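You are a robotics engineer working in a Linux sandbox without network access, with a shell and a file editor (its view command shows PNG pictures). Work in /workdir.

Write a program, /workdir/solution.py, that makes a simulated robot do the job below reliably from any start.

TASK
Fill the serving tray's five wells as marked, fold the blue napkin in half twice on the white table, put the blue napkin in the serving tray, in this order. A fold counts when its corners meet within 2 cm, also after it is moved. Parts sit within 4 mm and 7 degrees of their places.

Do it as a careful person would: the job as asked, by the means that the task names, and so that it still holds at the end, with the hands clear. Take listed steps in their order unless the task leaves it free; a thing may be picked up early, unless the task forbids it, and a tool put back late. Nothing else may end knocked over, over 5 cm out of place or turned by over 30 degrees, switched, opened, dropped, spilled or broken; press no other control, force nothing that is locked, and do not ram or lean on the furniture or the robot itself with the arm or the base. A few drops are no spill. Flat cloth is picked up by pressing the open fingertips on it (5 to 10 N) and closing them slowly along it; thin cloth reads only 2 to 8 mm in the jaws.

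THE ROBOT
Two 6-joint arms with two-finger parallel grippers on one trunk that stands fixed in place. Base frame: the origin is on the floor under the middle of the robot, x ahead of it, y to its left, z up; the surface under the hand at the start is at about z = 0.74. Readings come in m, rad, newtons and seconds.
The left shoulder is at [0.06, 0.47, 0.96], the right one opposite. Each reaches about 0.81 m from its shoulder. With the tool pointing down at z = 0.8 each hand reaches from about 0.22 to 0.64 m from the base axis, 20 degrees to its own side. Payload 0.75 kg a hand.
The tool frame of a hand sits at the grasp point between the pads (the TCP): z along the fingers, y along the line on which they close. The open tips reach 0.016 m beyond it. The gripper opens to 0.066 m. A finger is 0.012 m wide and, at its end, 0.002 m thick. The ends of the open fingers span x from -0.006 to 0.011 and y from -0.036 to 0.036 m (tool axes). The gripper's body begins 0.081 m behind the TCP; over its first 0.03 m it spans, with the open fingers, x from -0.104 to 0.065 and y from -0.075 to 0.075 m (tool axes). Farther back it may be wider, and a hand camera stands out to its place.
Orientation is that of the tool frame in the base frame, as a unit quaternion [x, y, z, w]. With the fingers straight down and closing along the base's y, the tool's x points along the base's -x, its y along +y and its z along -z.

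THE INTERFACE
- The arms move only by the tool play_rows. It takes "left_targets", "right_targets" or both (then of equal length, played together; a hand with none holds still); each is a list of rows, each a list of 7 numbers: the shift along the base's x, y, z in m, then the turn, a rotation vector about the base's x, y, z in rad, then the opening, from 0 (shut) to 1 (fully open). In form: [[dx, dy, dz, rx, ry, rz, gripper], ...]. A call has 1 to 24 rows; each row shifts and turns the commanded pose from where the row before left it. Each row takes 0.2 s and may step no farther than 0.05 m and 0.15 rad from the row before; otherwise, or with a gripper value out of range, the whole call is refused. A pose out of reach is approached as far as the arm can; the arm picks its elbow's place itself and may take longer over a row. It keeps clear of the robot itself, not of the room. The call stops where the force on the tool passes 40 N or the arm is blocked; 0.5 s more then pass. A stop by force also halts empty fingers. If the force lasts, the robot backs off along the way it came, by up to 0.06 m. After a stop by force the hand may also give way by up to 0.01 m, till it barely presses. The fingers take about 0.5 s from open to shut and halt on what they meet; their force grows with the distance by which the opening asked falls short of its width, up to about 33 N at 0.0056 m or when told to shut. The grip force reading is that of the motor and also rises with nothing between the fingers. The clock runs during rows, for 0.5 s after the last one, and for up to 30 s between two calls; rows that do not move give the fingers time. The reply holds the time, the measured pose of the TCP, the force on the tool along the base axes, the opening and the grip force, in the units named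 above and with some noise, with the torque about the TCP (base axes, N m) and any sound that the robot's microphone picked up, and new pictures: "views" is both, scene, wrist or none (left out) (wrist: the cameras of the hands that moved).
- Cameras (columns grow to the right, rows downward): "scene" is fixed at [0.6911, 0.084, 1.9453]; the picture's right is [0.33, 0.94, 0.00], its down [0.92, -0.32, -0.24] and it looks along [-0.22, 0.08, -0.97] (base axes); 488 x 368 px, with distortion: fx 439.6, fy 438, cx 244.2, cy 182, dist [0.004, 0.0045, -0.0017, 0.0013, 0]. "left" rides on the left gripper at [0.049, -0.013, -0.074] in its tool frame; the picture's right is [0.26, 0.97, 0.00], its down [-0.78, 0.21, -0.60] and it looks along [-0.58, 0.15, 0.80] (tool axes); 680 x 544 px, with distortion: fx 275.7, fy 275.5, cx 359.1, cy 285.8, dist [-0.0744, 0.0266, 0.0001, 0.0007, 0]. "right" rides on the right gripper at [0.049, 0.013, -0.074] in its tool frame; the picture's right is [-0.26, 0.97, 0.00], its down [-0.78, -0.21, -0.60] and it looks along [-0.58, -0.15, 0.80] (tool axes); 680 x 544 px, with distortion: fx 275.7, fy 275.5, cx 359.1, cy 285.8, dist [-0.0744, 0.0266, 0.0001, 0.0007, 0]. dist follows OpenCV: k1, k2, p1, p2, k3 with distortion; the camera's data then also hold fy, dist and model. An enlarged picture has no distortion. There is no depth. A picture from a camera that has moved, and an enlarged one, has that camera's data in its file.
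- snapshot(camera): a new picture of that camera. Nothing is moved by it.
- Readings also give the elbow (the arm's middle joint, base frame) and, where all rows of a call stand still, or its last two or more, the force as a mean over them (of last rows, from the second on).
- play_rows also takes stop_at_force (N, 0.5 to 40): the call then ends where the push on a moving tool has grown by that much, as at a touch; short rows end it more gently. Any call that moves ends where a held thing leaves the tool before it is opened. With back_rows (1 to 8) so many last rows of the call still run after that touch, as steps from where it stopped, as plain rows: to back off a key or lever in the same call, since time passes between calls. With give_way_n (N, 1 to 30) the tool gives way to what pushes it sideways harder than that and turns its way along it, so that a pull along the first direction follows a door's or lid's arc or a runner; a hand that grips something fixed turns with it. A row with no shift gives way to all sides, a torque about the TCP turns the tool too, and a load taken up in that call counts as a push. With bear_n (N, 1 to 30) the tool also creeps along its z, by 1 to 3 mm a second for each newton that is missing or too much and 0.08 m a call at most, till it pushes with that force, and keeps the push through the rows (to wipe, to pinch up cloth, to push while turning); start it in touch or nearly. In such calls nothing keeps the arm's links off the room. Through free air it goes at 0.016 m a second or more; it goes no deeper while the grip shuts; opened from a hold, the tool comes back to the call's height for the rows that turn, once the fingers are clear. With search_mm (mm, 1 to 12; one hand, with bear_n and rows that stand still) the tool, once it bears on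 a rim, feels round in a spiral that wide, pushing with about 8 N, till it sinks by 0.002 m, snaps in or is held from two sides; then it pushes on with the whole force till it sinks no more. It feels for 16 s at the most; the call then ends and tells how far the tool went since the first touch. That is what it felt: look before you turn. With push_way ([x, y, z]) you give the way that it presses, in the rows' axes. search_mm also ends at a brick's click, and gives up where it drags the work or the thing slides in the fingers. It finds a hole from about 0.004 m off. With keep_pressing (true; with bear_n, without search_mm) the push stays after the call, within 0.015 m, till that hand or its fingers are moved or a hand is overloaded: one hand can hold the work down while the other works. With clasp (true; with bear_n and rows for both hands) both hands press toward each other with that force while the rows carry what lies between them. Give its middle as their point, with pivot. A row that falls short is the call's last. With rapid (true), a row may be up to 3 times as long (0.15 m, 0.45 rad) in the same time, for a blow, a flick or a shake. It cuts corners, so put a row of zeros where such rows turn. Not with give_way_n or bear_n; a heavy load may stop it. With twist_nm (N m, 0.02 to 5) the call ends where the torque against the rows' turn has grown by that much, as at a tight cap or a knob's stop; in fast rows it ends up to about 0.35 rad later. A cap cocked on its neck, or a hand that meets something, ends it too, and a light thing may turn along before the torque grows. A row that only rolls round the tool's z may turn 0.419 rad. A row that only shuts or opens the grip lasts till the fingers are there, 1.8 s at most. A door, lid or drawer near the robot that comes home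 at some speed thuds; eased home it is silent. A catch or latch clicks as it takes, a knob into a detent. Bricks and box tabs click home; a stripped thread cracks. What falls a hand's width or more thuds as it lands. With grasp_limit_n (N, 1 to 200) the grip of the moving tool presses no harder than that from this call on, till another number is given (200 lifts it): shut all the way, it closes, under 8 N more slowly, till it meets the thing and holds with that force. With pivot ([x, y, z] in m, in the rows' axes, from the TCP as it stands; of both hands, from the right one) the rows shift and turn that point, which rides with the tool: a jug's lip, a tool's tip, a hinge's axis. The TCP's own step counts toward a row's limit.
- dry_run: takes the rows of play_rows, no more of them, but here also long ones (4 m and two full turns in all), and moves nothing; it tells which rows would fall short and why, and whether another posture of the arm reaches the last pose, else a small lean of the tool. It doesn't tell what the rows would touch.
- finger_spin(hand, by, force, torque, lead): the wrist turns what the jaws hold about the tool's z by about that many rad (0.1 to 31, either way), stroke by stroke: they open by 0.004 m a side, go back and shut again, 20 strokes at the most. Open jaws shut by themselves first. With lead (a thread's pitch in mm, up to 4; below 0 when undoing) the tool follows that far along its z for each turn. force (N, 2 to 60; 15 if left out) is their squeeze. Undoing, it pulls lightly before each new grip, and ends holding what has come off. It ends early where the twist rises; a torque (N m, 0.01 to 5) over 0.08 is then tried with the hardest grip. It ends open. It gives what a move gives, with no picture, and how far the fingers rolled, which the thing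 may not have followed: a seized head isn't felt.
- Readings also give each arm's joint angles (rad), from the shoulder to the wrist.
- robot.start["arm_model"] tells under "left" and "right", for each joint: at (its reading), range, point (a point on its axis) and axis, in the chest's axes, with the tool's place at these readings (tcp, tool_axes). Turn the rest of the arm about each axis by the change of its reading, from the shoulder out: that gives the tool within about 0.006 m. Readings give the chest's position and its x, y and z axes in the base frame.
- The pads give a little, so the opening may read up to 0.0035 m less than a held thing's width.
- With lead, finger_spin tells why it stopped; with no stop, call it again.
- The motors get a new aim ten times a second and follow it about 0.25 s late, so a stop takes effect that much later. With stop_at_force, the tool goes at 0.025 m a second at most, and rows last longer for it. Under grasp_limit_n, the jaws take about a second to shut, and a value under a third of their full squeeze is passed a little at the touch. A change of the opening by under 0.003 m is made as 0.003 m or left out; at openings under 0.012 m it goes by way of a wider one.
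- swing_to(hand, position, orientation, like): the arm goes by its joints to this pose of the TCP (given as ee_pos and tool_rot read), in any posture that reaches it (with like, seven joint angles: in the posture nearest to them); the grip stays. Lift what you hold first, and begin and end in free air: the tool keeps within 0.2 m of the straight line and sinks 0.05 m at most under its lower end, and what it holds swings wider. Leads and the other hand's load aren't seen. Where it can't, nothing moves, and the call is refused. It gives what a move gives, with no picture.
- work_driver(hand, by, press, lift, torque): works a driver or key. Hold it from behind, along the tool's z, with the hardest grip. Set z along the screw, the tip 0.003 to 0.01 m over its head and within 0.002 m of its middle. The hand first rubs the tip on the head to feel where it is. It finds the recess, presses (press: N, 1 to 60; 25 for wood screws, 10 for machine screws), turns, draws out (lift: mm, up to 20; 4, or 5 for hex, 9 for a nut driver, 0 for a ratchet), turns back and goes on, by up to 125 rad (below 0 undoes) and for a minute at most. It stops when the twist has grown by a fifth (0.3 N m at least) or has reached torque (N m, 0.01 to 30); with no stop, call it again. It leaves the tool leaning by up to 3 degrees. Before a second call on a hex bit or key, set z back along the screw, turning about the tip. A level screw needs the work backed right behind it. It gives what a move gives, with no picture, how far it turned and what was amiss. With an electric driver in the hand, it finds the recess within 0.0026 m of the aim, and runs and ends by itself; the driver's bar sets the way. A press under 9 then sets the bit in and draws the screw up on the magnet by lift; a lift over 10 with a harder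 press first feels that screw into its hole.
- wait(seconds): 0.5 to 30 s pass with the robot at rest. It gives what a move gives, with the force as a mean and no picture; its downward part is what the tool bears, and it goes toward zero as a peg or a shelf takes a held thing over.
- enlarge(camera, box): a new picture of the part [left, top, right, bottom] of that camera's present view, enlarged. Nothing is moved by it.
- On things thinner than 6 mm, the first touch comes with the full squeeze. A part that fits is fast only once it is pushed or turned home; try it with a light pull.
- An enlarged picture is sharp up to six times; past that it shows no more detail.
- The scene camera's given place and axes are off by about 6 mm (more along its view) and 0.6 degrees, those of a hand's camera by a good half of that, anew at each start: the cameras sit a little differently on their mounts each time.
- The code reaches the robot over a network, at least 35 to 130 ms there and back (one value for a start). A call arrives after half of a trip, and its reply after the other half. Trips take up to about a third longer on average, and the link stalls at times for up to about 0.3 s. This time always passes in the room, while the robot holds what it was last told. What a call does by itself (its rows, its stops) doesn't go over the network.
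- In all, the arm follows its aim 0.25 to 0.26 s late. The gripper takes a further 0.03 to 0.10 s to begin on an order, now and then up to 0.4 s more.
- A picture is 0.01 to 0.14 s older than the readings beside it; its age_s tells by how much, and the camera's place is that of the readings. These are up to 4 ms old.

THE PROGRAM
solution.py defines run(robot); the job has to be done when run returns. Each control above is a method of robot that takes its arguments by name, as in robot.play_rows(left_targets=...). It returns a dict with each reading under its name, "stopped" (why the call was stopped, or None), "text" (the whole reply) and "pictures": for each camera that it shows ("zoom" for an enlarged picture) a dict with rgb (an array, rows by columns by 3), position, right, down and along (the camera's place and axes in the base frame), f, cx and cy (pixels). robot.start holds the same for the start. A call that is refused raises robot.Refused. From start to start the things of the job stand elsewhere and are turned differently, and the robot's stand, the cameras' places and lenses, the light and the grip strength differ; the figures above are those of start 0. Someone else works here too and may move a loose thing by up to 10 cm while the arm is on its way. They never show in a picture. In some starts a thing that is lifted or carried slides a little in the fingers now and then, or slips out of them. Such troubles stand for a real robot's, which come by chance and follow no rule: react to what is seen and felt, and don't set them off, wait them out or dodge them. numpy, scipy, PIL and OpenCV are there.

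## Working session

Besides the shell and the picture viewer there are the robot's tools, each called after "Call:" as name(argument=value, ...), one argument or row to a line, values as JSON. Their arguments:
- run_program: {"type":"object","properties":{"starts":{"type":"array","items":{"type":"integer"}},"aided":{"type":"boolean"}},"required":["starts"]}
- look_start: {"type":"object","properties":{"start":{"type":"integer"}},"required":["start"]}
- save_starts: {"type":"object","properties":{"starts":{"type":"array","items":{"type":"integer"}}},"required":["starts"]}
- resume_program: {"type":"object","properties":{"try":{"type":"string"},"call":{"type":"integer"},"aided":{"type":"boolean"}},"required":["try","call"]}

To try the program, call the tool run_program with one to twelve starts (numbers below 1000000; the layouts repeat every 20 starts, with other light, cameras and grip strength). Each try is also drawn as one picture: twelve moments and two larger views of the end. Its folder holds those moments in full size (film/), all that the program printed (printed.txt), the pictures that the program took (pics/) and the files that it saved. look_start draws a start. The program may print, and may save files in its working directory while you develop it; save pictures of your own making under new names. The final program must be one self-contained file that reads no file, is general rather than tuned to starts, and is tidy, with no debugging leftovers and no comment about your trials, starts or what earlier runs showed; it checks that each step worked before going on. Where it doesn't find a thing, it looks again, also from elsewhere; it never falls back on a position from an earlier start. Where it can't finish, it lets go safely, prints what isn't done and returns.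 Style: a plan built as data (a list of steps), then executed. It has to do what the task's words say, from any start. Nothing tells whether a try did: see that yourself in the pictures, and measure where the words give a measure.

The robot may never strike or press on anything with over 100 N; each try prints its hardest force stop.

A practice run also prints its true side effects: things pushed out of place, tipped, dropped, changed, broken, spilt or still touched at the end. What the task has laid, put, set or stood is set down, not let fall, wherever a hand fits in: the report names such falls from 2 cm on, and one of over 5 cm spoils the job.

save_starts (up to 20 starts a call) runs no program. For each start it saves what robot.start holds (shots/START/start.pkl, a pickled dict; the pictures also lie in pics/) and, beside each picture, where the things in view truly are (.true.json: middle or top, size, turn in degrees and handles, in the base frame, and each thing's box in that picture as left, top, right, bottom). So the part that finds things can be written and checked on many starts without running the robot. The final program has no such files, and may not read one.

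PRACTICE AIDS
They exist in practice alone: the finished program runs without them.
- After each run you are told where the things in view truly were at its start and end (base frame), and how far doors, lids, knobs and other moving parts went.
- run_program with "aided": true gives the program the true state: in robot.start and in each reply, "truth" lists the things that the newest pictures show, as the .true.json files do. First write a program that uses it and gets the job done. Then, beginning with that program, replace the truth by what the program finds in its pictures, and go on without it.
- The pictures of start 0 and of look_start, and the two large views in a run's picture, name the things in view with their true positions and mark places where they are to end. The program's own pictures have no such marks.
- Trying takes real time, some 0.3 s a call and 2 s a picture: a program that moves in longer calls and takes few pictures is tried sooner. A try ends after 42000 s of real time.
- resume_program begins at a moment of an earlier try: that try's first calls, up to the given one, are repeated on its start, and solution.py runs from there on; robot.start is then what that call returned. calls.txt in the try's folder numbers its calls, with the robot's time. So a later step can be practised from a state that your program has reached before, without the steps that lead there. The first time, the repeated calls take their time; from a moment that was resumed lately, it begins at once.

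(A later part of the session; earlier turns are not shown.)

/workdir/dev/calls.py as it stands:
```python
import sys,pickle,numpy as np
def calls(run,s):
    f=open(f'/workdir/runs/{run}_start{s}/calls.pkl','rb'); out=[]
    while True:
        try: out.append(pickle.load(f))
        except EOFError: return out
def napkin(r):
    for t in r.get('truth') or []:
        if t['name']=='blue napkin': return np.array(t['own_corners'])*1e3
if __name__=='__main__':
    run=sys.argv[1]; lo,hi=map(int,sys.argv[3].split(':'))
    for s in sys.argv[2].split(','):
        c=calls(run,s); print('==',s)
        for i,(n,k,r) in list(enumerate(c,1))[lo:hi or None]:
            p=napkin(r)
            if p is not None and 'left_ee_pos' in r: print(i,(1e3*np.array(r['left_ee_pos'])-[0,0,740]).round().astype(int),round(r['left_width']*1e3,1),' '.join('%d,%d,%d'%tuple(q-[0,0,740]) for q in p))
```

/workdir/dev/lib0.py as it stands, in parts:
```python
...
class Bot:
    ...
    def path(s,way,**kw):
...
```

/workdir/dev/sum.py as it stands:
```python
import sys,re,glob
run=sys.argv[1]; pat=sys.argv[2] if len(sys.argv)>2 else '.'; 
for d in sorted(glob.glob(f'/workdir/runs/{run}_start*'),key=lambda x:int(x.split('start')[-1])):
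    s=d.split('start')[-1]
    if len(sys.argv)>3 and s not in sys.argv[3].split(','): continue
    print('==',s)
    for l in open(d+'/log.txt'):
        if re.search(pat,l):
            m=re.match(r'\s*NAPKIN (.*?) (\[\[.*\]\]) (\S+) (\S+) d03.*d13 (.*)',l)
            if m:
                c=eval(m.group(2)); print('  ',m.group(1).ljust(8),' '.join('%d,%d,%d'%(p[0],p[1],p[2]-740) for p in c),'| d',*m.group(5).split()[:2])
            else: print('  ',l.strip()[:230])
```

Call:
run_program(
  starts=[20,21,22,23,24,25,27,30,33,34,38,39],
  aided=true,
)

```text
start 20: the program ran to its end; ended at 243 s after 124 calls; force stops 0; side effects: none; picture: runs/028_start20/film.png
truly, at the start (base frame, m): serving tray middle [0.568, 0.34, 0.756], turned 86.0 degrees; juice glass middle [0.585, 0.424, 0.786], turned 86.0 degrees; green dip pot middle [0.676, 0.372, 0.769], turned 86.0 degrees; yellow butter pot middle [0.668, 0.272, 0.767], turned 86.0 degrees; white salt shaker middle [0.571, 0.245, 0.773], turned 86.0 degrees; black pepper shaker middle [0.578, 0.329, 0.773], turned 86.0 degrees; blue napkin middle [0.445, -0.02, 0.74], its own corners [[0.261, 0.169, 0.741], [0.259, -0.194, 0.741], [0.62, -0.203, 0.741], [0.622, 0.161, 0.741]], 100% lying open; white table top [0.52, 0.13, 0.74], turned -90.0 degrees; serving tray top [0.61, 0.337, 0.746], turned 86.0 degrees
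truly, at the end (base frame, m): serving tray middle [0.567, 0.341, 0.756], turned 85.0 degrees; juice glass middle [0.431, 0.24, 0.798], turned 61.0 degrees; green dip pot middle [0.437, 0.309, 0.781], turned 48.0 degrees; yellow butter pot middle [0.442, 0.371, 0.779], turned 97.0 degrees; white salt shaker middle [0.447, 0.423, 0.785], turned 109.0 degrees; black pepper shaker middle [0.45, 0.47, 0.785], turned 109.0 degrees; blue napkin middle [0.445, -0.02, 0.74], its own corners [[0.261, 0.169, 0.741], [0.259, -0.194, 0.741], [0.62, -0.203, 0.741], [0.622, 0.161, 0.741]], 100% lying open; white table top [0.52, 0.13, 0.74], turned -90.0 degrees; serving tray top [0.609, 0.337, 0.746], turned 85.0 degrees; yellow screw cap middle [0.28, -0.493, 0.757], turned 0.0 degrees; blue screw cap middle [0.28, -0.558, 0.757], turned 0.0 degrees; red screw cap middle [0.28, -0.428, 0.757], turned 0.0 degrees; white dripper middle [0.355, -0.501, 0.76], turned 0.0 degrees; white dripper middle [0.355, -0.453, 0.76], turned 0.0 degrees; white dripper middle [0.355, -0.549, 0.76], turned 0.0 degrees; green screw cap middle [0.28, -0.623, 0.757], turned 0.0 degrees

start 21: the program ran to its end; ended at 298 s after 157 calls; force stops 0; side effects: none; picture: runs/028_start21/film.png
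truly, at the start (base frame, m): serving tray middle [0.503, 0.396, 0.756], turned -98.0 degrees; juice glass middle [0.481, 0.313, 0.786], turned -98.0 degrees; green dip pot middle [0.393, 0.371, 0.769], turned -98.0 degrees; yellow butter pot middle [0.407, 0.47, 0.767], turned -98.0 degrees; white salt shaker middle [0.506, 0.492, 0.773], turned -98.0 degrees; black pepper shaker middle [0.494, 0.407, 0.773], turned -98.0 degrees; blue napkin middle [0.485, -0.081, 0.74], its own corners [[0.329, 0.131, 0.741], [0.28, -0.227, 0.741], [0.633, -0.286, 0.741], [0.685, 0.074, 0.741]], 100% lying open; white table top [0.52, 0.13, 0.74], turned -90.0 degrees; serving tray top [0.462, 0.402, 0.746], turned -98.0 degrees
truly, at the end (base frame, m): serving tray middle [0.503, 0.396, 0.756], turned -98.0 degrees; juice glass middle [0.645, 0.491, 0.798], turned -74.0 degrees; green dip pot middle [0.637, 0.422, 0.781], turned -86.0 degrees; yellow butter pot middle [0.628, 0.359, 0.779], turned -152.0 degrees; white salt shaker middle [0.619, 0.307, 0.785], turned -110.0 degrees; black pepper shaker middle [0.615, 0.259, 0.785], turned -115.0 degrees; blue napkin middle [0.485, -0.081, 0.74], its own corners [[0.329, 0.131, 0.741], [0.28, -0.227, 0.741], [0.633, -0.286, 0.741], [0.685, 0.074, 0.741]], 100% lying open; white table top [0.52, 0.13, 0.74], turned -90.0 degrees; serving tray top [0.462, 0.402, 0.746], turned -98.0 degrees; yellow screw cap middle [0.28, -0.493, 0.757], turned 0.0 degrees; blue screw cap middle [0.28, -0.558, 0.757], turned 0.0 degrees; red screw cap middle [0.28, -0.428, 0.757], turned 0.0 degrees; white dripper middle [0.355, -0.501, 0.76], turned 0.0 degrees; white dripper middle [0.355, -0.453, 0.76], turned 0.0 degrees; white dripper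 middle [0.355, -0.549, 0.76], turned 0.0 degrees; green screw cap middle [0.28, -0.623, 0.757], turned 0.0 degrees

start 22: the program ran to its end; ended at 321 s after 174 calls; force stops 0; side effects: none; picture: runs/028_start22/film.png
truly, at the start (base frame, m): serving tray middle [0.565, 0.343, 0.756], turned -88.0 degrees; juice glass middle [0.557, 0.258, 0.786], turned -88.0 degrees; green dip pot middle [0.461, 0.3, 0.769], turned -88.0 degrees; yellow butter pot middle [0.458, 0.4, 0.767], turned -88.0 degrees; white salt shaker middle [0.552, 0.438, 0.773], turned -88.0 degrees; black pepper shaker middle [0.554, 0.353, 0.773], turned -88.0 degrees; blue napkin middle [0.442, -0.074, 0.74], its own corners [[0.27, 0.125, 0.741], [0.247, -0.237, 0.741], [0.606, -0.266, 0.741], [0.628, 0.096, 0.741]], 100% lying open; white table top [0.52, 0.13, 0.74], turned -90.0 degrees; serving tray top [0.523, 0.342, 0.746], turned -88.0 degrees
truly, at the end (base frame, m): serving tray middle [0.566, 0.343, 0.756], turned -88.0 degrees; juice glass middle [0.691, 0.46, 0.798], turned -63.0 degrees; green dip pot middle [0.694, 0.39, 0.781], turned -89.0 degrees; yellow butter pot middle [0.694, 0.327, 0.779], turned 32.0 degrees; white salt shaker middle [0.694, 0.274, 0.785], turned -113.0 degrees; black pepper shaker middle [0.697, 0.226, 0.785], turned -89.0 degrees; blue napkin middle [0.442, -0.074, 0.74], its own corners [[0.27, 0.125, 0.741], [0.247, -0.237, 0.741], [0.606, -0.266, 0.741], [0.628, 0.096, 0.741]], 100% lying open; white table top [0.52, 0.13, 0.74], turned -90.0 degrees; serving tray top [0.524, 0.342, 0.746], turned -88.0 degrees; yellow screw cap middle [0.28, -0.493, 0.757], turned 0.0 degrees; blue screw cap middle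 [0.28, -0.558, 0.757], turned 0.0 degrees; red screw cap middle [0.28, -0.428, 0.757], turned 0.0 degrees; white dripper middle [0.355, -0.501, 0.76], turned 0.0 degrees; white dripper middle [0.355, -0.453, 0.76], turned 0.0 degrees; white dripper middle [0.355, -0.549, 0.76], turned 0.0 degrees; green screw cap middle [0.28, -0.623, 0.757], turned 0.0 degrees

start 23: the program ran to its end; ended at 392 s after 201 calls; force stops 0; side effects: none; picture: runs/028_start23/film.png
truly, at the start (base frame, m): serving tray middle [0.558, 0.372, 0.756], turned -77.0 degrees; juice glass middle [0.567, 0.287, 0.786], turned -77.0 degrees; green dip pot middle [0.464, 0.31, 0.769], turned -77.0 degrees; yellow butter pot middle [0.442, 0.408, 0.767], turned -77.0 degrees; white salt shaker middle [0.527, 0.463, 0.773], turned -77.0 degrees; black pepper shaker middle [0.546, 0.38, 0.773], turned -77.0 degrees; blue napkin middle [0.495, -0.02, 0.74], its own corners [[0.311, 0.169, 0.741], [0.309, -0.194, 0.741], [0.67, -0.203, 0.741], [0.672, 0.161, 0.741]], 100% lying open; white table top [0.57, 0.13, 0.74], turned -90.0 degrees; serving tray top [0.517, 0.363, 0.746], turned -77.0 degrees
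truly, at the end (base frame, m): serving tray middle [0.558, 0.372, 0.756], turned -77.0 degrees; juice glass middle [0.658, 0.511, 0.798], turned -41.0 degrees; green dip pot middle [0.674, 0.441, 0.781], turned -65.0 degrees; yellow butter pot middle [0.687, 0.381, 0.779], turned 44.0 degrees; white salt shaker middle [0.7, 0.329, 0.785], turned -93.0 degrees; black pepper shaker middle [0.711, 0.282, 0.785], turned -89.0 degrees; blue napkin middle [0.495, -0.02, 0.74], its own corners [[0.311, 0.169, 0.741], [0.309, -0.194, 0.741], [0.67, -0.203, 0.741], [0.672, 0.161, 0.741]], 100% lying open; white table top [0.57, 0.13, 0.74], turned -90.0 degrees; serving tray top [0.517, 0.363, 0.746], turned -77.0 degrees; yellow screw cap middle [0.33, -0.493, 0.757], turned 0.0 degrees; blue screw cap middle [0.33, -0.558, 0.757], turned 0.0 degrees; red screw cap middle [0.33, -0.428, 0.757], turned 0.0 degrees; green screw cap middle [0.33, -0.623, 0.757], turned 0.0 degrees; white dripper middle [0.405, -0.501, 0.76], turned 0.0 degrees; white dripper middle [0.405, -0.453, 0.76], turned 0.0 degrees; white dripper middle [0.405, -0.549, 0.76], turned 0.0 degrees

start 24: the program ran to its end; ended at 182 s after 108 calls; force stops 0; side effects: none; picture: runs/028_start24/film.png
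truly, at the start (base frame, m): serving tray middle [0.465, 0.354, 0.756], turned -94.0 degrees; juice glass middle [0.45, 0.27, 0.786], turned -94.0 degrees; green dip pot middle [0.358, 0.321, 0.769], turned -94.0 degrees; yellow butter pot middle [0.364, 0.421, 0.767], turned -94.0 degrees; white salt shaker middle [0.461, 0.45, 0.773], turned -94.0 degrees; black pepper shaker middle [0.456, 0.365, 0.773], turned -94.0 degrees; blue napkin middle [0.477, -0.009, 0.74], its own corners [[0.269, 0.152, 0.741], [0.318, -0.206, 0.741], [0.675, -0.165, 0.741], [0.626, 0.194, 0.741]], 100% lying open; white table top [0.57, 0.13, 0.74], turned -90.0 degrees; serving tray top [0.424, 0.357, 0.746], turned -94.0 degrees
truly, at the end (base frame, m): serving tray middle [0.465, 0.354, 0.756], turned -94.0 degrees; juice glass middle [0.6, 0.457, 0.798], turned -69.0 degrees; green dip pot middle [0.596, 0.388, 0.781], turned -94.0 degrees; yellow butter pot middle [0.592, 0.326, 0.779], turned -95.0 degrees; white salt shaker middle [0.587, 0.274, 0.785], turned -107.0 degrees; black pepper shaker middle [0.584, 0.226, 0.785], turned -106.0 degrees; blue napkin middle [0.477, -0.009, 0.74], its own corners [[0.269, 0.152, 0.741], [0.318, -0.206, 0.741], [0.675, -0.165, 0.741], [0.626, 0.194, 0.741]], 100% lying open; white table top [0.57, 0.13, 0.74], turned -90.0 degrees; serving tray top [0.424, 0.357, 0.746], turned -94.0 degrees; yellow screw cap middle [0.33, -0.493, 0.757], turned 0.0 degrees; red screw cap middle [0.33, -0.428, 0.757], turned 0.0 degrees; blue screw cap middle [0.33, -0.558, 0.757], turned 0.0 degrees; green screw cap middle [0.33, -0.623, 0.757], turned 0.0 degrees; white dripper middle [0.405, -0.501, 0.76], turned 0.0 degrees; white dripper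 middle [0.405, -0.453, 0.76], turned 0.0 degrees; white dripper middle [0.405, -0.549, 0.76], turned 0.0 degrees

start 25: the program ran to its end; ended at 195 s after 96 calls; force stops 0; side effects: none; picture: runs/028_start25/film.png
truly, at the start (base frame, m): serving tray middle [0.476, 0.392, 0.756], turned 81.0 degrees; juice glass middle [0.499, 0.475, 0.786], turned 81.0 degrees; green dip pot middle [0.586, 0.416, 0.769], turned 81.0 degrees; yellow butter pot middle [0.57, 0.317, 0.767], turned 81.0 degrees; white salt shaker middle [0.471, 0.297, 0.773], turned 81.0 degrees; black pepper shaker middle [0.484, 0.381, 0.773], turned 81.0 degrees; blue napkin middle [0.479, -0.053, 0.74], its own corners [[0.296, 0.136, 0.741], [0.293, -0.227, 0.741], [0.653, -0.236, 0.741], [0.656, 0.127, 0.741]], 100% lying open; white table top [0.57, 0.13, 0.74], turned -90.0 degrees; serving tray top [0.517, 0.386, 0.746], turned 81.0 degrees
truly, at the end (base frame, m): serving tray middle [0.476, 0.392, 0.756], turned 81.0 degrees; juice glass middle [0.333, 0.302, 0.798], turned 45.0 degrees; green dip pot middle [0.343, 0.37, 0.781], turned 46.0 degrees; yellow butter pot middle [0.352, 0.432, 0.779], turned 92.0 degrees; white salt shaker middle [0.36, 0.484, 0.785], turned 106.0 degrees; black pepper shaker middle [0.368, 0.531, 0.785], turned 117.0 degrees; blue napkin middle [0.479, -0.053, 0.74], its own corners [[0.296, 0.136, 0.741], [0.293, -0.227, 0.741], [0.653, -0.236, 0.741], [0.656, 0.127, 0.741]], 100% lying open; white table top [0.57, 0.13, 0.74], turned -90.0 degrees; serving tray top [0.517, 0.386, 0.746], turned 81.0 degrees; yellow screw cap middle [0.33, -0.493, 0.757], turned 0.0 degrees; blue screw cap middle [0.33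, -0.558, 0.757], turned 0.0 degrees; red screw cap middle [0.33, -0.428, 0.757], turned 0.0 degrees; green screw cap middle [0.33, -0.623, 0.757], turned 0.0 degrees; white dripper middle [0.405, -0.501, 0.76], turned 0.0 degrees; white dripper middle [0.405, -0.453, 0.76], turned 0.0 degrees; white dripper middle [0.405, -0.549, 0.76], turned 0.0 degrees

start 27: the program ran to its end; ended at 177 s after 85 calls; force stops 0; side effects: none; picture: runs/028_start27/film.png
truly, at the start (base frame, m): serving tray middle [0.461, 0.385, 0.756], turned 177.0 degrees; juice glass middle [0.377, 0.399, 0.786], turned 177.0 degrees; green dip pot middle [0.427, 0.492, 0.769], turned 177.0 degrees; yellow butter pot middle [0.526, 0.487, 0.767], turned 177.0 degrees; white salt shaker middle [0.557, 0.39, 0.773], turned 177.0 degrees; black pepper shaker middle [0.472, 0.394, 0.773], turned 177.0 degrees; blue napkin middle [0.481, -0.078, 0.74], its own corners [[0.306, 0.119, 0.741], [0.288, -0.244, 0.741], [0.647, -0.268, 0.741], [0.665, 0.094, 0.741]], 100% lying open; white table top [0.57, 0.13, 0.74], turned -90.0 degrees; serving tray top [0.463, 0.426, 0.746], turned 177.0 degrees
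truly, at the end (base frame, m): serving tray middle [0.461, 0.385, 0.756], turned 177.0 degrees; juice glass middle [0.565, 0.252, 0.798], turned 165.0 degrees; green dip pot middle [0.497, 0.255, 0.781], turned 142.0 degrees; yellow butter pot middle [0.435, 0.257, 0.779], turned 153.0 degrees; white salt shaker middle [0.382, 0.262, 0.785], turned 153.0 degrees; black pepper shaker middle [0.334, 0.265, 0.785], turned 153.0 degrees; blue napkin middle [0.481, -0.078, 0.74], its own corners [[0.306, 0.119, 0.741], [0.288, -0.244, 0.741], [0.647, -0.268, 0.741], [0.665, 0.094, 0.741]], 100% lying open; white table top [0.57, 0.13, 0.74], turned -90.0 degrees; serving tray top [0.463, 0.426, 0.746], turned 177.0 degrees; yellow screw cap middle [0.33, -0.493, 0.757], turned 0.0 degrees; blue screw cap middle [0.33, -0.558, 0.757], turned 0.0 degrees; red screw cap middle [0.33, -0.428, 0.757], turned 0.0 degrees; green screw cap middle [0.33, -0.623, 0.757], turned 0.0 degrees; white dripper middle [0.405, -0.501, 0.76], turned 0.0 degrees; white dripper middle [0.405, -0.453, 0.76], turned 0.0 degrees; white dripper middle [0.405, -0.549, 0.76], turned 0.0 degrees

start 30: the program ran to its end; ended at 301 s after 161 calls; force stops 0; side effects: none; picture: runs/028_start30/film.png
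truly, at the start (base frame, m): serving tray middle [0.608, 0.373, 0.756], turned -12.0 degrees; juice glass middle [0.69, 0.347, 0.786], turned -12.0 degrees; green dip pot middle [0.627, 0.263, 0.769], turned -12.0 degrees; yellow butter pot middle [0.529, 0.283, 0.767], turned -12.0 degrees; white salt shaker middle [0.513, 0.383, 0.773], turned -12.0 degrees; black pepper shaker middle [0.597, 0.366, 0.773], turned -12.0 degrees; blue napkin middle [0.506, -0.069, 0.74], its own corners [[0.336, 0.132, 0.741], [0.309, -0.229, 0.741], [0.667, -0.263, 0.741], [0.695, 0.099, 0.741]], 100% lying open; white table top [0.57, 0.13, 0.74], turned -90.0 degrees; serving tray top [0.6, 0.333, 0.746], turned -12.0 degrees
truly, at the end (base frame, m): serving tray middle [0.608, 0.374, 0.756], turned -12.0 degrees; juice glass middle [0.525, 0.523, 0.798], turned 17.0 degrees; green dip pot middle [0.593, 0.508, 0.781], turned 22.0 degrees; yellow butter pot middle [0.654, 0.496, 0.779], turned 84.0 degrees; white salt shaker middle [0.706, 0.483, 0.785], turned -107.0 degrees; black pepper shaker middle [0.753, 0.475, 0.785], turned -74.0 degrees; blue napkin middle [0.506, -0.069, 0.74], its own corners [[0.336, 0.132, 0.741], [0.309, -0.229, 0.741], [0.667, -0.263, 0.741], [0.695, 0.099, 0.741]], 100% lying open; white table top [0.57, 0.13, 0.74], turned -90.0 degrees; serving tray top [0.6, 0.333, 0.746], turned -12.0 degrees; yellow screw cap middle [0.33, -0.493, 0.757], turned 0.0 degrees; blue screw cap middle [0.33, -0.558, 0.757], turned 0.0 degrees; red screw cap middle [0.33, -0.428, 0.757], turned 0.0 degrees; green screw cap middle [0.33, -0.623, 0.757], turned 0.0 degrees; white dripper middle [0.405, -0.501, 0.76], turned 0.0 degrees; white dripper middle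 [0.405, -0.453, 0.76], turned 0.0 degrees; white dripper middle [0.405, -0.549, 0.76], turned 0.0 degrees

start 33: the program ran to its end; ended at 368 s after 180 calls; force stops 0; side effects: none; picture: runs/028_start33/film.png
truly, at the start (base frame, m): serving tray middle [0.611, 0.399, 0.756], turned 2.0 degrees; juice glass middle [0.696, 0.392, 0.786], turned 2.0 degrees; green dip pot middle [0.655, 0.296, 0.769], turned 2.0 degrees; yellow butter pot middle [0.555, 0.292, 0.767], turned 2.0 degrees; white salt shaker middle [0.516, 0.385, 0.773], turned 2.0 degrees; black pepper shaker middle [0.601, 0.388, 0.773], turned 2.0 degrees; blue napkin middle [0.434, -0.015, 0.74], its own corners [[0.254, 0.178, 0.741], [0.245, -0.185, 0.741], [0.605, -0.201, 0.741], [0.614, 0.162, 0.741]], 100% lying open; white table top [0.52, 0.18, 0.74], turned -90.0 degrees; serving tray top [0.612, 0.357, 0.746], turned 2.0 degrees; red screw cap middle [0.28, -0.378, 0.757], turned 0.0 degrees
truly, at the end (base frame, m): serving tray middle [0.611, 0.399, 0.756], turned 2.0 degrees; juice glass middle [0.696, 0.392, 0.786], turned 2.0 degrees; green dip pot middle [0.564, 0.525, 0.781], turned 14.0 degrees; yellow butter pot middle [0.626, 0.529, 0.779], turned 26.0 degrees; white salt shaker middle [0.678, 0.529, 0.785], turned -106.0 degrees; black pepper shaker middle [0.619, 0.396, 0.773], turned 1.0 degrees; blue napkin middle [0.434, -0.015, 0.74], its own corners [[0.254, 0.178, 0.741], [0.245, -0.185, 0.741], [0.605, -0.201, 0.741], [0.614, 0.162, 0.741]], 100% lying open; white table top [0.52, 0.18, 0.74], turned -90.0 degrees; serving tray top [0.612, 0.357, 0.746], turned 2.0 degrees; blue screw cap middle [0.28, -0.508, 0.757],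 turned 0.0 degrees; yellow screw cap middle [0.28, -0.443, 0.757], turned 0.0 degrees; green screw cap middle [0.28, -0.573, 0.757], turned 0.0 degrees; white dripper middle [0.355, -0.499, 0.76], turned 0.0 degrees; white dripper middle [0.355, -0.547, 0.76], turned 0.0 degrees; white dripper middle [0.355, -0.451, 0.76], turned 0.0 degrees; red screw cap middle [0.28, -0.378, 0.757], turned 0.0 degrees

start 34: the program ran to its end; ended at 195 s after 105 calls; force stops 0; side effects: none; picture: runs/028_start34/film.png
truly, at the start (base frame, m): serving tray middle [0.528, 0.38, 0.756], turned -174.0 degrees; juice glass middle [0.442, 0.38, 0.786], turned -174.0 degrees; green dip pot middle [0.476, 0.48, 0.769], turned -174.0 degrees; yellow butter pot middle [0.576, 0.491, 0.767], turned -174.0 degrees; white salt shaker middle [0.621, 0.4, 0.773], turned -174.0 degrees; black pepper shaker middle [0.537, 0.391, 0.773], turned -174.0 degrees; blue napkin middle [0.434, -0.046, 0.74], its own corners [[0.232, 0.123, 0.741], [0.268, -0.239, 0.741], [0.627, -0.209, 0.741], [0.59, 0.152, 0.741]], 100% lying open; white table top [0.52, 0.13, 0.74], turned -90.0 degrees; serving tray top [0.523, 0.421, 0.746], turned -174.0 degrees
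truly, at the end (base frame, m): serving tray middle [0.528, 0.38, 0.756], turned -174.0 degrees; juice glass middle [0.654, 0.264, 0.798], turned 162.0 degrees; green dip pot middle [0.585, 0.257, 0.781], turned 151.0 degrees; yellow butter pot middle [0.522, 0.251, 0.779], turned 156.0 degrees; white salt shaker middle [0.471, 0.244, 0.785], turned 162.0 degrees; black pepper shaker middle [0.423, 0.239, 0.785], turned 162.0 degrees; blue napkin middle [0.434, -0.046, 0.74], its own corners [[0.232, 0.123, 0.741], [0.268, -0.239, 0.741], [0.627, -0.209, 0.741], [0.59, 0.152, 0.741]], 100% lying open; white table top [0.52, 0.13, 0.74], turned -90.0 degrees; serving tray top [0.523, 0.421, 0.746], turned -174.0 degrees; yellow screw cap middle [0.28, -0.493, 0.757], turned 0.0 degrees; blue screw cap middle [0.28, -0.558, 0.757], turned 0.0 degrees; red screw cap middle [0.28, -0.428, 0.757], turned 0.0 degrees; white dripper middle [0.355, -0.501, 0.76], turned 0.0 degrees; white dripper middle [0.355, -0.453, 0.76], turned 0.0 degrees; white dripper middle [0.355, -0.549, 0.76], turned 0.0 degrees; green screw cap middle [0.28, -0.623, 0.757], turned 0.0 degrees

start 38: the program ran to its end; ended at 175 s after 93 calls; force stops 0; side effects: none; picture: runs/028_start38/film.png
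truly, at the start (base frame, m): serving tray middle [0.462, 0.382, 0.756], turned -13.0 degrees; juice glass middle [0.543, 0.354, 0.786], turned -13.0 degrees; green dip pot middle [0.478, 0.271, 0.769], turned -13.0 degrees; yellow butter pot middle [0.381, 0.293, 0.767], turned -13.0 degrees; white salt shaker middle [0.367, 0.393, 0.773], turned -13.0 degrees; black pepper shaker middle [0.45, 0.374, 0.773], turned -13.0 degrees; blue napkin middle [0.491, -0.081, 0.74], its own corners [[0.293, 0.093, 0.741], [0.32, -0.269, 0.741], [0.679, -0.249, 0.741], [0.652, 0.113, 0.741]], 100% lying open; white table top [0.57, 0.13, 0.74], turned -90.0 degrees; serving tray top [0.453, 0.342, 0.746], turned -13.0 degrees
truly, at the end (base frame, m): serving tray middle [0.462, 0.382, 0.756], turned -13.0 degrees; juice glass middle [0.38, 0.531, 0.798], turned 11.0 degrees; green dip pot middle [0.448, 0.517, 0.781], turned 47.0 degrees; yellow butter pot middle [0.51, 0.503, 0.779], turned 22.0 degrees; white salt shaker middle [0.562, 0.492, 0.785], turned 0.0 degrees; black pepper shaker middle [0.608, 0.481, 0.785], turned 0.0 degrees; blue napkin middle [0.491, -0.081, 0.74], its own corners [[0.293, 0.093, 0.741], [0.32, -0.269, 0.741], [0.679, -0.249, 0.741], [0.652, 0.113, 0.741]], 100% lying open; white table top [0.57, 0.13, 0.74], turned -90.0 degrees; serving tray top [0.453, 0.342, 0.746], turned -13.0 degrees; yellow screw cap middle [0.33, -0.493, 0.757], turned 0.0 degrees; blue screw cap middle [0.33, -0.558, 0.757], turned 0.0 degrees; red screw cap middle [0.33, -0.428, 0.757], turned 0.0 degrees; green screw cap middle [0.33, -0.623, 0.757], turned 0.0 degrees; white dripper middle [0.405, -0.501, 0.76], turned 0.0 degrees; white dripper middle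 [0.405, -0.549, 0.76], turned 0.0 degrees; white dripper middle [0.405, -0.453, 0.76], turned 0.0 degrees

start 39: the program ran to its end; ended at 201 s after 97 calls; force stops 0; side effects: none; picture: runs/028_start39/film.png
truly, at the start (base frame, m): serving tray middle [0.567, 0.369, 0.756], turned 71.0 degrees; juice glass middle [0.604, 0.446, 0.786], turned 71.0 degrees; green dip pot middle [0.679, 0.372, 0.769], turned 71.0 degrees; yellow butter pot middle [0.646, 0.278, 0.767], turned 71.0 degrees; white salt shaker middle [0.545, 0.276, 0.773], turned 71.0 degrees; black pepper shaker middle [0.573, 0.356, 0.773], turned 71.0 degrees; blue napkin middle [0.527, -0.059, 0.74], its own corners [[0.355, 0.141, 0.741], [0.331, -0.221, 0.741], [0.69, -0.252, 0.741], [0.714, 0.11, 0.741]], 100% lying open; white table top [0.57, 0.13, 0.74], turned -90.0 degrees; serving tray top [0.606, 0.356, 0.746], turned 71.0 degrees
truly, at the end (base frame, m): serving tray middle [0.567, 0.369, 0.756], turned 71.0 degrees; juice glass middle [0.409, 0.306, 0.798], turned 47.0 degrees; green dip pot middle [0.432, 0.371, 0.781], turned 31.0 degrees; yellow butter pot middle [0.451, 0.431, 0.779], turned 95.0 degrees; white salt shaker middle [0.471, 0.48, 0.785], turned 95.0 degrees; black pepper shaker middle [0.486, 0.525, 0.785], turned 95.0 degrees; blue napkin middle [0.527, -0.059, 0.74], its own corners [[0.355, 0.141, 0.741], [0.331, -0.221, 0.741], [0.69, -0.252, 0.741], [0.714, 0.11, 0.741]], 100% lying open; white table top [0.57, 0.13, 0.74], turned -90.0 degrees; serving tray top [0.606, 0.356, 0.746], turned 71.0 degrees; yellow screw cap middle [0.33, -0.493, 0.757], turned 0.0 degrees; red screw cap middle [0.33, -0.428, 0.757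], turned 0.0 degrees; blue screw cap middle [0.33, -0.558, 0.757], turned 0.0 degrees; green screw cap middle [0.33, -0.623, 0.757], turned 0.0 degrees; white dripper middle [0.405, -0.501, 0.76], turned 0.0 degrees; white dripper middle [0.405, -0.453, 0.76], turned 0.0 degrees; white dripper middle [0.405, -0.549, 0.76], turned 0.0 degrees
```

```bash
cd /workdir; python3 dev/sum.py 028 'NOT SEATED|TROUBLE|CRASH|SEATED|out of reach' | cut -c1-150; for s in 20 24 23; do tail -3 runs/028_start$s/log.txt | cut -c1-100; grep -E '^\[' runs/028_start$s/log.txt | tail -1 | cut -c1-40; done
```

```text
== 20
   NOT SEATED the dip pot or the tray has moved
   NOT SEATED the juice glass is caught on the rim
   SEATED 5
== 21
   NOT SEATED the butter pot or the tray has moved
   NOT SEATED the pepper shaker or the tray has moved
   NOT SEATED the pepper shaker or the tray has moved
   SEATED 5
== 22
   NOT SEATED the salt shaker or the tray has moved
   NOT SEATED the juice glass is caught on the rim
   NOT SEATED the juice glass is caught on the rim
   SEATED 5
== 23
   NOT SEATED the butter pot or the tray has moved
   NOT SEATED the butter pot or the tray has moved
   NOT SEATED the salt shaker or the tray has moved
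   NOT SEATED the salt shaker or the tray has moved
   NOT SEATED the salt shaker or the tray has moved
   SEATED 5
== 24
   SEATED 5
== 25
   NOT SEATED the butter pot or the tray has moved
   SEATED 5
== 27
   SEATED 5
== 30
   NOT SEATED the dip pot or the tray has moved
   NOT SEATED the dip pot or the tray has moved
   NOT SEATED the juice glass or the tray has moved
   SEATED 5
== 33
   NOT SEATED the pepper shaker or the tray has moved
   NOT SEATED the pepper shaker or the tray has moved
   NOT SEATED the pepper shaker or the tray has moved
   NOT SEATED the pepper shaker or the tray has moved
   NOT SEATED the pepper shaker or the tray has moved
   NOT SEATED the pepper shaker or the tray has moved
   TROUBLE the pepper shaker is not in its well
== 34
   SEATED 5
== 38
   SEATED 5
== 39
   NOT SEATED the dip pot or the tray has moved
   SEATED 5
    seated? pepper shaker 0.77 [ 0.5 -1.5]
    seated? juice glass 0.5 [0.7 0.2]
SEATED 5
[122] t=241.5 (1038) | l [ 243.   556.7 
    seated? pepper shaker 0.73 [-1.   0.2]
    seated? juice glass 0.49 [-0.7 -1.1]
SEATED 5
[106] t=180.4 (883) | l [ 240.8  557.5 1
    seated? pepper shaker 0.81 [2.3 0.7]
    seated? juice glass 0.57 [0.1 0.8]
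SEATED 5
[199] t=390.8 (1584) | l [ 242.8  559.7 
```

```bash
cd /workdir && for s in 20 21 22 23 25 30 33 39; do echo == $s; grep -B4 "NOT SEATED" runs/028_start$s/log.txt | grep -v "^--" | grep -E "NOT SEATED|in hand|bearings|foot" | awk '{l[NR]=$0} END{for(i=1;i<=NR;i++) if (l[i] ~ /NOT SEATED/) {print substr(l[i-2],1,70) "|" substr(l[i-1],1,80) "|" substr(l[i],15,30)}}' | tr -s ' '; done; python3 dev/t28.py 028 20,22,24,34| cut -c1-200
```

```text
== 20
 bearings left 96 0.94 0.4 [-0.2 0. 0.1 1.1 0. 0.1] [-0.1 0| in hand 0.43 0.73 [ 1.1 -1.9 0.8 144.1 82.9 1.3]| the dip pot or the tray has m
 in hand 0.49 0.6 [ -1.4 -2.4 0.5 54.1 -31.3 1.2]| foot juice glass [-1.2 -5.8 -7.3]| the juice glass is caught on 
== 21
 bearings left 140 0.9 0.3 [ 0.4 -0.2 -0. 0.3 -0.1 -0. ] [ 0.2 -0| in hand 0.6 0.8 [-0.2 -0.3 -2.2 12. -6.8 -0.1]| the butter pot or the tray ha
 bearings left 72 0.8 0.4 [ 0. -0.5 0. -0.5 0.2 -0.5] [ 0. -0.| in hand 0.57 0.85 [-3.4 4. 0. 0. 0. 0. ]| the pepper shaker or the tray
 bearings left 66 0.84 0.7 [ 0. -1. -0.2 -0.6 0.1 0.1] [ 0. -0| in hand 0.61 0.83 [0.1 0.4 0. 0. 0. 0. ]| the pepper shaker or the tray
== 22
 bearings left 84 0.91 0.4 [-0.3 0. 0.3 -0.2 -0.6 1. ] [-0.1 0| in hand 0.06 0.19 [ 1.5 -8.3 0. 0. 0. 0. ]| the salt shaker or the tray h
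 in hand 0.67 0.73 [-0.1 0.1 -0.5 11. 15.2 0. ]| foot juice glass [ 1.6 0.1 -9. ]| the juice glass is caught on 
 in hand 0.73 0.72 [ 0.9 -0.7 -1. 91.8 126.4 3.3]| foot juice glass [ 5.6 -1.2 -2.2]| the juice glass is caught on 
== 23
 bearings left 213 0.91 0.9 [ 1.1 -1. 0.7 1.8 -2.2 0.6] [ 0.2 -| in hand 0.37 0.76 [ -1.2 1.4 -5.6 -150.1 -135.9 -3. ]| the butter pot or the tray ha
 bearings left 223 0.92 0.8 [ 0.7 -0.2 0.8 0.1 0. -0.9] [ 0.2 -| in hand 0.35 0.73 [ -1.2 1.3 -6.3 -153.9 -139.2 -0.9]| the butter pot or the tray ha
 bearings left 84 0.85 0.6 [-0.4 -0.1 0.3 -0.1 1.3 -0.7] [-0.2 -0| in hand 0.06 0.16 [-6.2 -5.7 0. 0. 0. 0. ]| the salt shaker or the tray h
 bearings left 120 0.9 0.4 [-0.3 -0.1 0.3 -0.2 0.3 -0.3] [-0.1 -0| in hand 0.62 0.97 [ 0.5 -0.4 0. 0. 0. 0. ]| the salt shaker or the tray h
 bearings left 117 0.96 0.8 [ 0.5 -0.7 -0.4 0.1 -0.2 -1.5] [ 0.2 -| in hand 0.46 0.92 [0. 0.7 0. 0. 0. 0. ]| the salt shaker or the tray h
== 25
 bearings left 196 0.92 1.2 [-1.9 0.1 0.1 1. 1.1 2. ] [-0.5 | in hand 0.33 0.82 [-0.1 0.1 4.3 -3.7 -5. -0.1]| the butter pot or the tray ha
== 30
 bearings left 158 0.97 1.1 [-0.6 -1.1 0.7 0.9 0.5 -2.1] [-0.1 -| in hand 0.57 0.76 [ -1.9 -1.4 0.4 25.9 -35.3 0.1]| the dip pot or the tray has m
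 bearings left 166 0.96 1.0 [-0.8 -0.5 0.8 1. 0.5 -0.6] [-0.3 -| in hand 0.36 0.76 [ -0.9 -0.7 1.4 21.8 -29. 0.4]| the dip pot or the tray has m
 bearings left 110 0.81 0.9 [-0.3 -0.3 -0.4 -0.1 0.5 3.5] [-0.1 -| in hand 0.41 0.69 [ -2. -0.9 0.3 -12. 26.1 0.8]| the juice glass or the tray h
== 33
 bearings left 30 0.52 0.3 [ 0. 0.1 0.2 -0.5 -0.5 0.7] [0. 0. | bearings left 30 0.52 0.3 [-0. 0.1 0.3 -0.5 -0.5 1.1] [-0. 0.1 0.3]| the pepper shaker or the tray
 bearings left 27 0.47 0.5 [ 0.1 -0.1 -0.4 -0.1 -0.2 0.9] [ 0. -0| bearings left 27 0.46 0.6 [ 0.1 -0.2 -0.6 0. -0.3 0.9] [ 0.1 -0.2 0.3]| the pepper shaker or the tray
 bearings left 31 0.53 0.6 [-0.2 0.3 -0.1 -0.5 -0.4 2.3] [-0.1 0| bearings left 31 0.53 0.4 [-0.4 0.5 -0. -0.3 -0.5 3.4] [-0.3 0.4 1.1]| the pepper shaker or the tray
 bearings left 23 0.46 1.0 [ 0. -1.2 -0.6 -0.2 0.3 -0.3] [ 0. -0| bearings left 18 0.39 0.9 [ 1.1 -1.4 -0.6 0.1 0.3 -6.9] [ 1. -1.3 -2.1]| the pepper shaker or the tray
 bearings left 45 0.49 2.8 [ 0.4 -1.2 -2.6 1. -0.9 -4.9] [ 0.2 -0| bearings left 45 0.5 2.1 [ 1.7 -1.6 -1.8 0.9 -0.4 -14. ] [ 1.6 -1.5 -4| the pepper shaker or the tray
 bearings left 34 0.55 0.6 [-0.6 -0. -0.4 0. 0.3 -0.3] [-0.3 -0| bearings left 31 0.51 0.5 [-0.5 -0.1 -0.5 -0. 0.1 -1.2] [-0.4 -0.1 -0.4]| the pepper shaker or the tray
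== 39
 bearings left 109 0.94 0.4 [-0. -0. -0. 1.4 -0.5 0.1] [-0. -0| in hand 0.4 0.76 [ 0.1 -0.2 5.4 -10.7 -3.5 0. ]| the dip pot or the tray has m
20 butt L22 |0,-0~2,1,5 |0,0~2,1,3 |-0,1~1,2,-2 |1,0~2,1,-14
20 dip L16 |0,-2~1,-1,9 |1,-0~1,0,5 |0,-0~1,1,3 |-0,1~-0,2,-2 L16 |-0,-1~1,-2,5 |0,-0~1,-1,3 |2,2~3,1,-2 |0,1~2,-0,-14
20 salt L0 |2,1~1,-0,6 |-1,0~-1,-1,2 |-0,0~0,-1,-4 |1,-1~1,-2,-14
20 pepp L8 |-0,2~0,-1,6 |0,-1~0,-3,2 |-0,0~-1,-2,-2 |0,-0~0,-3,-14
20 glas L0 |0,-2~2,-3,9 |1,-0~3,-1,6 |1,2~3,1,2 |-0,0~2,-0,5 |-0,1~1,-0,3 |2,0~4,-0,-2 |-1,-6~1,-4,-7 T7 L0 |1,-1~2,-2,9 |0,-2~2,-2,6 |0,0~2,-0,3 |0,0~2,-0,0 |1,-0~2,-0,-14
22 butt L33 |1,-1~1,-1,8 |0,-1~0,-1,6 |-0,0~-1,-0,1 |1,-0~0,-0,2 |-0,0~-1,1,-14
22 dip L22 |2,3~1,2,9 |2,0~1,0,7 |-0,0~-1,-1,2 |-2,1~-3,-1,-3 |1,0~0,-1,-10
22 salt L-38 |1,-2~-4,-3,4 |-0,-1~-5,-3,2 |0,-2~-5,-4,6 |-0,-0~-5,-2,6 |-0,0~-6,-1,0 |1,-0~-4,-2,2 T2 L-38 |1,-2~-3,-2,8 |1,0~-3,-1,8 |0,1~-4,-0,4 |2,1~-2,-0,-2 |2,1~-3,-0,-12
22 pepp L43 |0,-4~-0,-4,8 |0,-2~-1,-1,6 |-0,1~-1,2,-0 |1,-2~-0,-2,6 |0,-1~-0,-1,6 |3,-0~2,-0,6 |-0,-4~-1,-4,8 |0,-1~-0,-1,8 |0,2~-1,3,-0 |1,0~-0,1,0 |-0,-1~-1,-0,-14
22 glas L22 |3,0~3,0,10 |2,0~2,0,9 |-1,0~-0,0,2 |-2,0~-1,0,-5 |2,0~2,0,-8 L22 |-0,1~-0,1,7 |1,1~1,1,8 |0,1~1,1,6 |2,5~2,5,9 |1,-1~1,-1,8 |-0,-1~-0,-1,1 |1,1~1,1,2 |6,-1~3,0,0 T3 L22 |2,1~2,1,10 |-1,1~
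24 butt L0 |0,-3~1,-2,6 |-0,-2~0,-1,3 |-1,-0~-1,0,-2 |-1,-2~-1,-2,3 |-1,-1~0,-1,3 |-0,-1~0,0,1 |0,-0~1,0,-4 |-0,0~0,1,-14
24 dip L0 |1,2~1,2,7 |0,0~0,1,2 |-1,-0~-1,-0,1 |-0,-0~0,1,4 |0,-0~0,1,4 |-1,-1~-1,-1,1 |2,1~2,2,8 |-0,0~0,1,3 |-1,-0~0,-0,2 |-0,-0~0,-0,-4 |-0,-0~0,-0,-14
24 salt L0 |0,-1~1,0,8 |-0,0~0,2,4 |-1,-1~-1,0,0 |0,-2~1,0,4 |-4,2~-3,3,-0 |-1,-2~0,0,4 |0,-0~1,1,4 |-0,-1~0,1,2 |1,-1~2,1,2 |-2,0~-1,2,-14
24 pepp L16 |0,-1~1,2,6 |0,-0~0,2,4 |-1,0~-1,3,-4 |-1,-0~-1,2,-14
24 glas L0 |1,2~0,3,8 |1,-1~0,-0,6 |-3,-1~-3,-1,1 |-0,-1~-1,-0,6 |0,-0~-1,1,4 |-2,-0~-3,1,1 |1,1~0,2,8 |-1,1~-2,2,4 |-3,-1~-3,-0,2 |1,-2~0,-1,-1 |0,-1~-1,-0,-14
34 butt L0 |-1,-0~-0,-0,3 |2,-0~2,-0,3 |-0,0~1,1,4 |-2,1~-1,1,1 |-1,-0~-0,-0,5 |0,-0~1,-0,3 |0,0~1,-0,-1 |-0,0~1,1,-14
34 dip L8 |2,1~3,1,6 |0,1~1,1,1 |-1,0~-0,0,-4 |0,-1~1,-1,-14
34 salt L0 |-0,-2~2,-2,8 |-1,-1~1,-1,4 |0,1~3,0,4 |-1,-0~1,-1,-2 |1,-1~3,-1,-14
34 pepp L22 |0,-2~1,-2,8 |0,-0~2,-1,6 |1,-1~2,-2,2 |0,-1~1,-2,6 |1,0~2,-1,2 |-2,1~0,0,-4 |1,-0~2,-1,-14
34 glas L-22 |3,2~3,3,8 |-0,1~1,1,4 |2,-2~2,-0,5 |1,2~2,2,4 |0,-1~1,-0,4 |-1,1~-0,2,1 |2,1~2,2,8 |1,1~1,2,6 |-0,0~-0,1,0 |0,-0~1,1,0 |1,-1~1,-0,-14
```

```bash
cd /workdir && awk '/PART salt/,/PART pepper/' runs/028_start24/log.txt | grep -E "^\[|foot" | cut -c1-110; python3 - <<'E'
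import sys; sys.path.insert(0,'dev')
from calls import calls
import numpy as np
np.set_printoptions(precision=2,suppress=True,linewidth=200)
C=calls('028',24); prev=None
for i,(name,k,r) in enumerate(C,1):
    if 'left_joint angles' not in r: continue
    q=np.degrees(r['left_joint angles'])[[0,1,3,4,5,6]]
    if 53<=i<=68: print(i,len(k.get('left_targets',[])),1e3*np.sum(k.get('left_targets'),0)[:6],'dq',q-prev)
    prev=q
E
```

```text
[47] t=90.7 (441) | l [476.8 451.9 838.9] e[-0.2 -0.   4. ] F[ 1. -1.  3.] w49.2 
[48] t=91.7 (445) | l [477.7 453.6 823. ] e[1.4 0.8 2. ] F[2. 2. 3.] w49.2 
[49] t=93.4 (451) | l [475.4 450.5 789.7] e[-0.5 -0.6  1.7] F[3. 1. 3.] w49.2 
[50] t=94.8 (459) | l [474.4 450.6 788.2] e[-1.5 -0.5  0.2] F[0. 0. 4.] w25.5 
[51] t=98.1 (475) | l [607.3 263.1 838.7] e[-0.3 -2.3  4.7] F[ 4. -1.  3.] w25.5 
    foot salt shaker [  3.7 -11.1  24.7]
[52] t=99.1 (481) | l [606.7 270.6 826.6] e[ 1.3  0.9 -0.4] F[18. -8. -2.] w25.5 
    foot salt shaker [ 2.8 -3.4 12.8]
[53] t=100.2 (486) | l [604.4 273.  822.3] e[0.4 1.  0.4] F[19. -7. -3.] w25.5 
    foot salt shaker [ 0.5 -1.   8.6]
[54] t=101.2 (492) | l [603.3 274.  818.5] e[-0.1  0.8  0. ] F[18. -6. -3.] w25.5 
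    foot salt shaker [-0.5  0.1  4.7]
[55] t=102.2 (499) | l [602.2 272.9 814.4] e[-1.  -1.  -1.2] F[-2.  1.  2.] w25.5 
    foot salt shaker [-1.3 -1.3  0.7]
[56] t=103.7 (506) | l [608.5 266.  837.1] e[1.5 0.3 3.1] F[-16.   7.  -0.] w25.5 
    foot salt shaker [ 4.6 -8.  23.4]
[57] t=104.7 (512) | l [604.1 267.6 825.4] e[-1.  -2.  -1.6] F[18. -7. -2.] w25.5 
    foot salt shaker [ 0.3 -6.5 11.9]
[58] t=105.8 (517) | l [604.1 272.2 823.4] e[0.1 0.2 1.4] F[18. -7. -2.] w25.5 
    foot salt shaker [ 0.2 -2.   9.6]
[59] t=106.8 (523) | l [603.5 272.4 818.4] e[-0.  -0.8 -0.2] F[18. -8. -3.] w25.5 
    foot salt shaker [ 0.1 -1.5  4.6]
[60] t=107.9 (531) | l [600.  275.5 813.8] e[-3.1  1.7 -1.6] F[-16.   6.   1.] w25.5 
    foot salt shaker [-4.3  1.6 -0. ]
[61] t=109.4 (539) | l [608.8 266.2 836.8] e[1.7 0.5 2.7] F[-15.   7.  -0.] w25.5 
    foot salt shaker [ 5.3 -8.1 23.2]
[62] t=110.4 (545) | l [606.4 267.8 831.4] e[ 1.2 -2.   4.4] F[ 7. -4. -2.] w25.5 
    foot salt shaker [ 3.  -6.6 17.9]
[63] t=111.5 (551) | l [603.3 272.8 818. ] e[-0.7  0.7 -4. ] F[18. -7. -4.] w25.5 
    foot salt shaker [-0.7 -1.5  4.3]
[64] t=112.5 (557) | l [604.1 273.5 818. ] e[ 0.7  0.1 -0.5] F[17. -8. -3.] w25.5 
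    foot salt shaker [ 0.3 -0.5  4.4]
[65] t=113.6 (565) | l [603.1 273.7 816.3] e[-0.  -0.3  0.8] F[17. -7. -3.] w25.5 
    foot salt shaker [-0.3 -0.6  2.5]
[66] t=114.6 (571) | l [604.8 273.2 815.1] e[ 1.7 -0.8  4. ] F[-4.  1.  2.] w25.5 
    foot salt shaker [ 1.3 -1.1  1.2]
[67] t=116.5 (581) | l [601.9 274.3 799.9] e[-1.3  0.4  2.3] F[-5.  1.  5.] w25.5 
    foot salt shaker [ -1.7   0.4 -13.9]
[68] t=118.0 (587) | l [601.2 275.1 796.5] e[-2.2  1.1 -1. ] F[-3.  1.  3.] w33.7 
[69] t=119.4 (593) | l [602.  273.4 842.2] e[-1.1 -0.4  0.3] F[-0.  1. -5.] w33.7 
53 2 [-4.   -2.69 -4.46  2.83 -6.56 -3.36] dq [ 0.   -0.97  2.58 -0.4  -1.95  0.11]
54 2 [-0.76  0.23 -3.79 -3.48 -1.5  -6.71] dq [ 0.   -0.29  1.43 -0.17 -1.15  0.  ]
55 2 [ -2.72   3.58 -18.2    2.95  27.05   3.93] dq [ 0.   -0.11  0.86  0.4  -1.03  0.  ]
56 4 [  6.52 -11.02  24.81  -0.68  -8.95   6.21] dq [ 0.4   1.32 -6.76  0.11  5.5   0.23]
57 2 [ -0.9    7.44   1.62  -2.   -12.45   2.65] dq [ 0.   -0.34  2.81  0.   -2.01  0.  ]
58 2 [-0.02  4.23 -3.61  0.78 -5.15 -7.59] dq [-0.29 -0.57  1.49 -0.23 -1.09 -0.11]
59 2 [-0.66  0.79 -4.73 -4.61 -2.51 -2.97] dq [-0.11 -0.63  2.06 -0.11 -2.12 -0.29]
60 2 [ -4.1    2.26 -18.05   8.35  31.38   4.93] dq [-0.11  0.23  0.74  0.11  0.34 -0.23]
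61 4 [  7.65 -15.09  25.34  -9.81 -18.18   8.11] dq [ 0.4   0.8  -6.13  0.29  3.9   1.09]
62 2 [ -1.23   8.14   1.79   4.25  -5.01 -11.4 ] dq [ 0.   -0.11  1.2   0.   -0.63 -0.8 ]
63 2 [-2.32  4.17 -8.88  1.81  1.72  2.28] dq [-0.4  -0.17  3.04  0.   -2.29 -0.17]
64 2 [ 0.36  0.57  0.44 -0.27 -7.9  12.55] dq [ 0.    0.    0.   -0.29 -0.17  0.52]
65 2 [ -1.13  -0.3   -2.56  -6.95   0.28 -15.76] dq [ 0.   -0.74  1.78  0.23 -1.6  -0.63]
66 2 [ -0.29   0.68 -16.57   8.34  16.39  12.48] dq [ 0.    0.11  0.    0.   -0.52  0.  ]
67 6 [ -4.09   1.94 -19.75   8.44  21.73   0.48] dq [-0.06  1.2   0.57  0.   -1.03  0.  ]
68 2 [ 0.  0.  0.  0. -0. -0.] dq [0.   0.29 0.   0.   0.   0.11]
```

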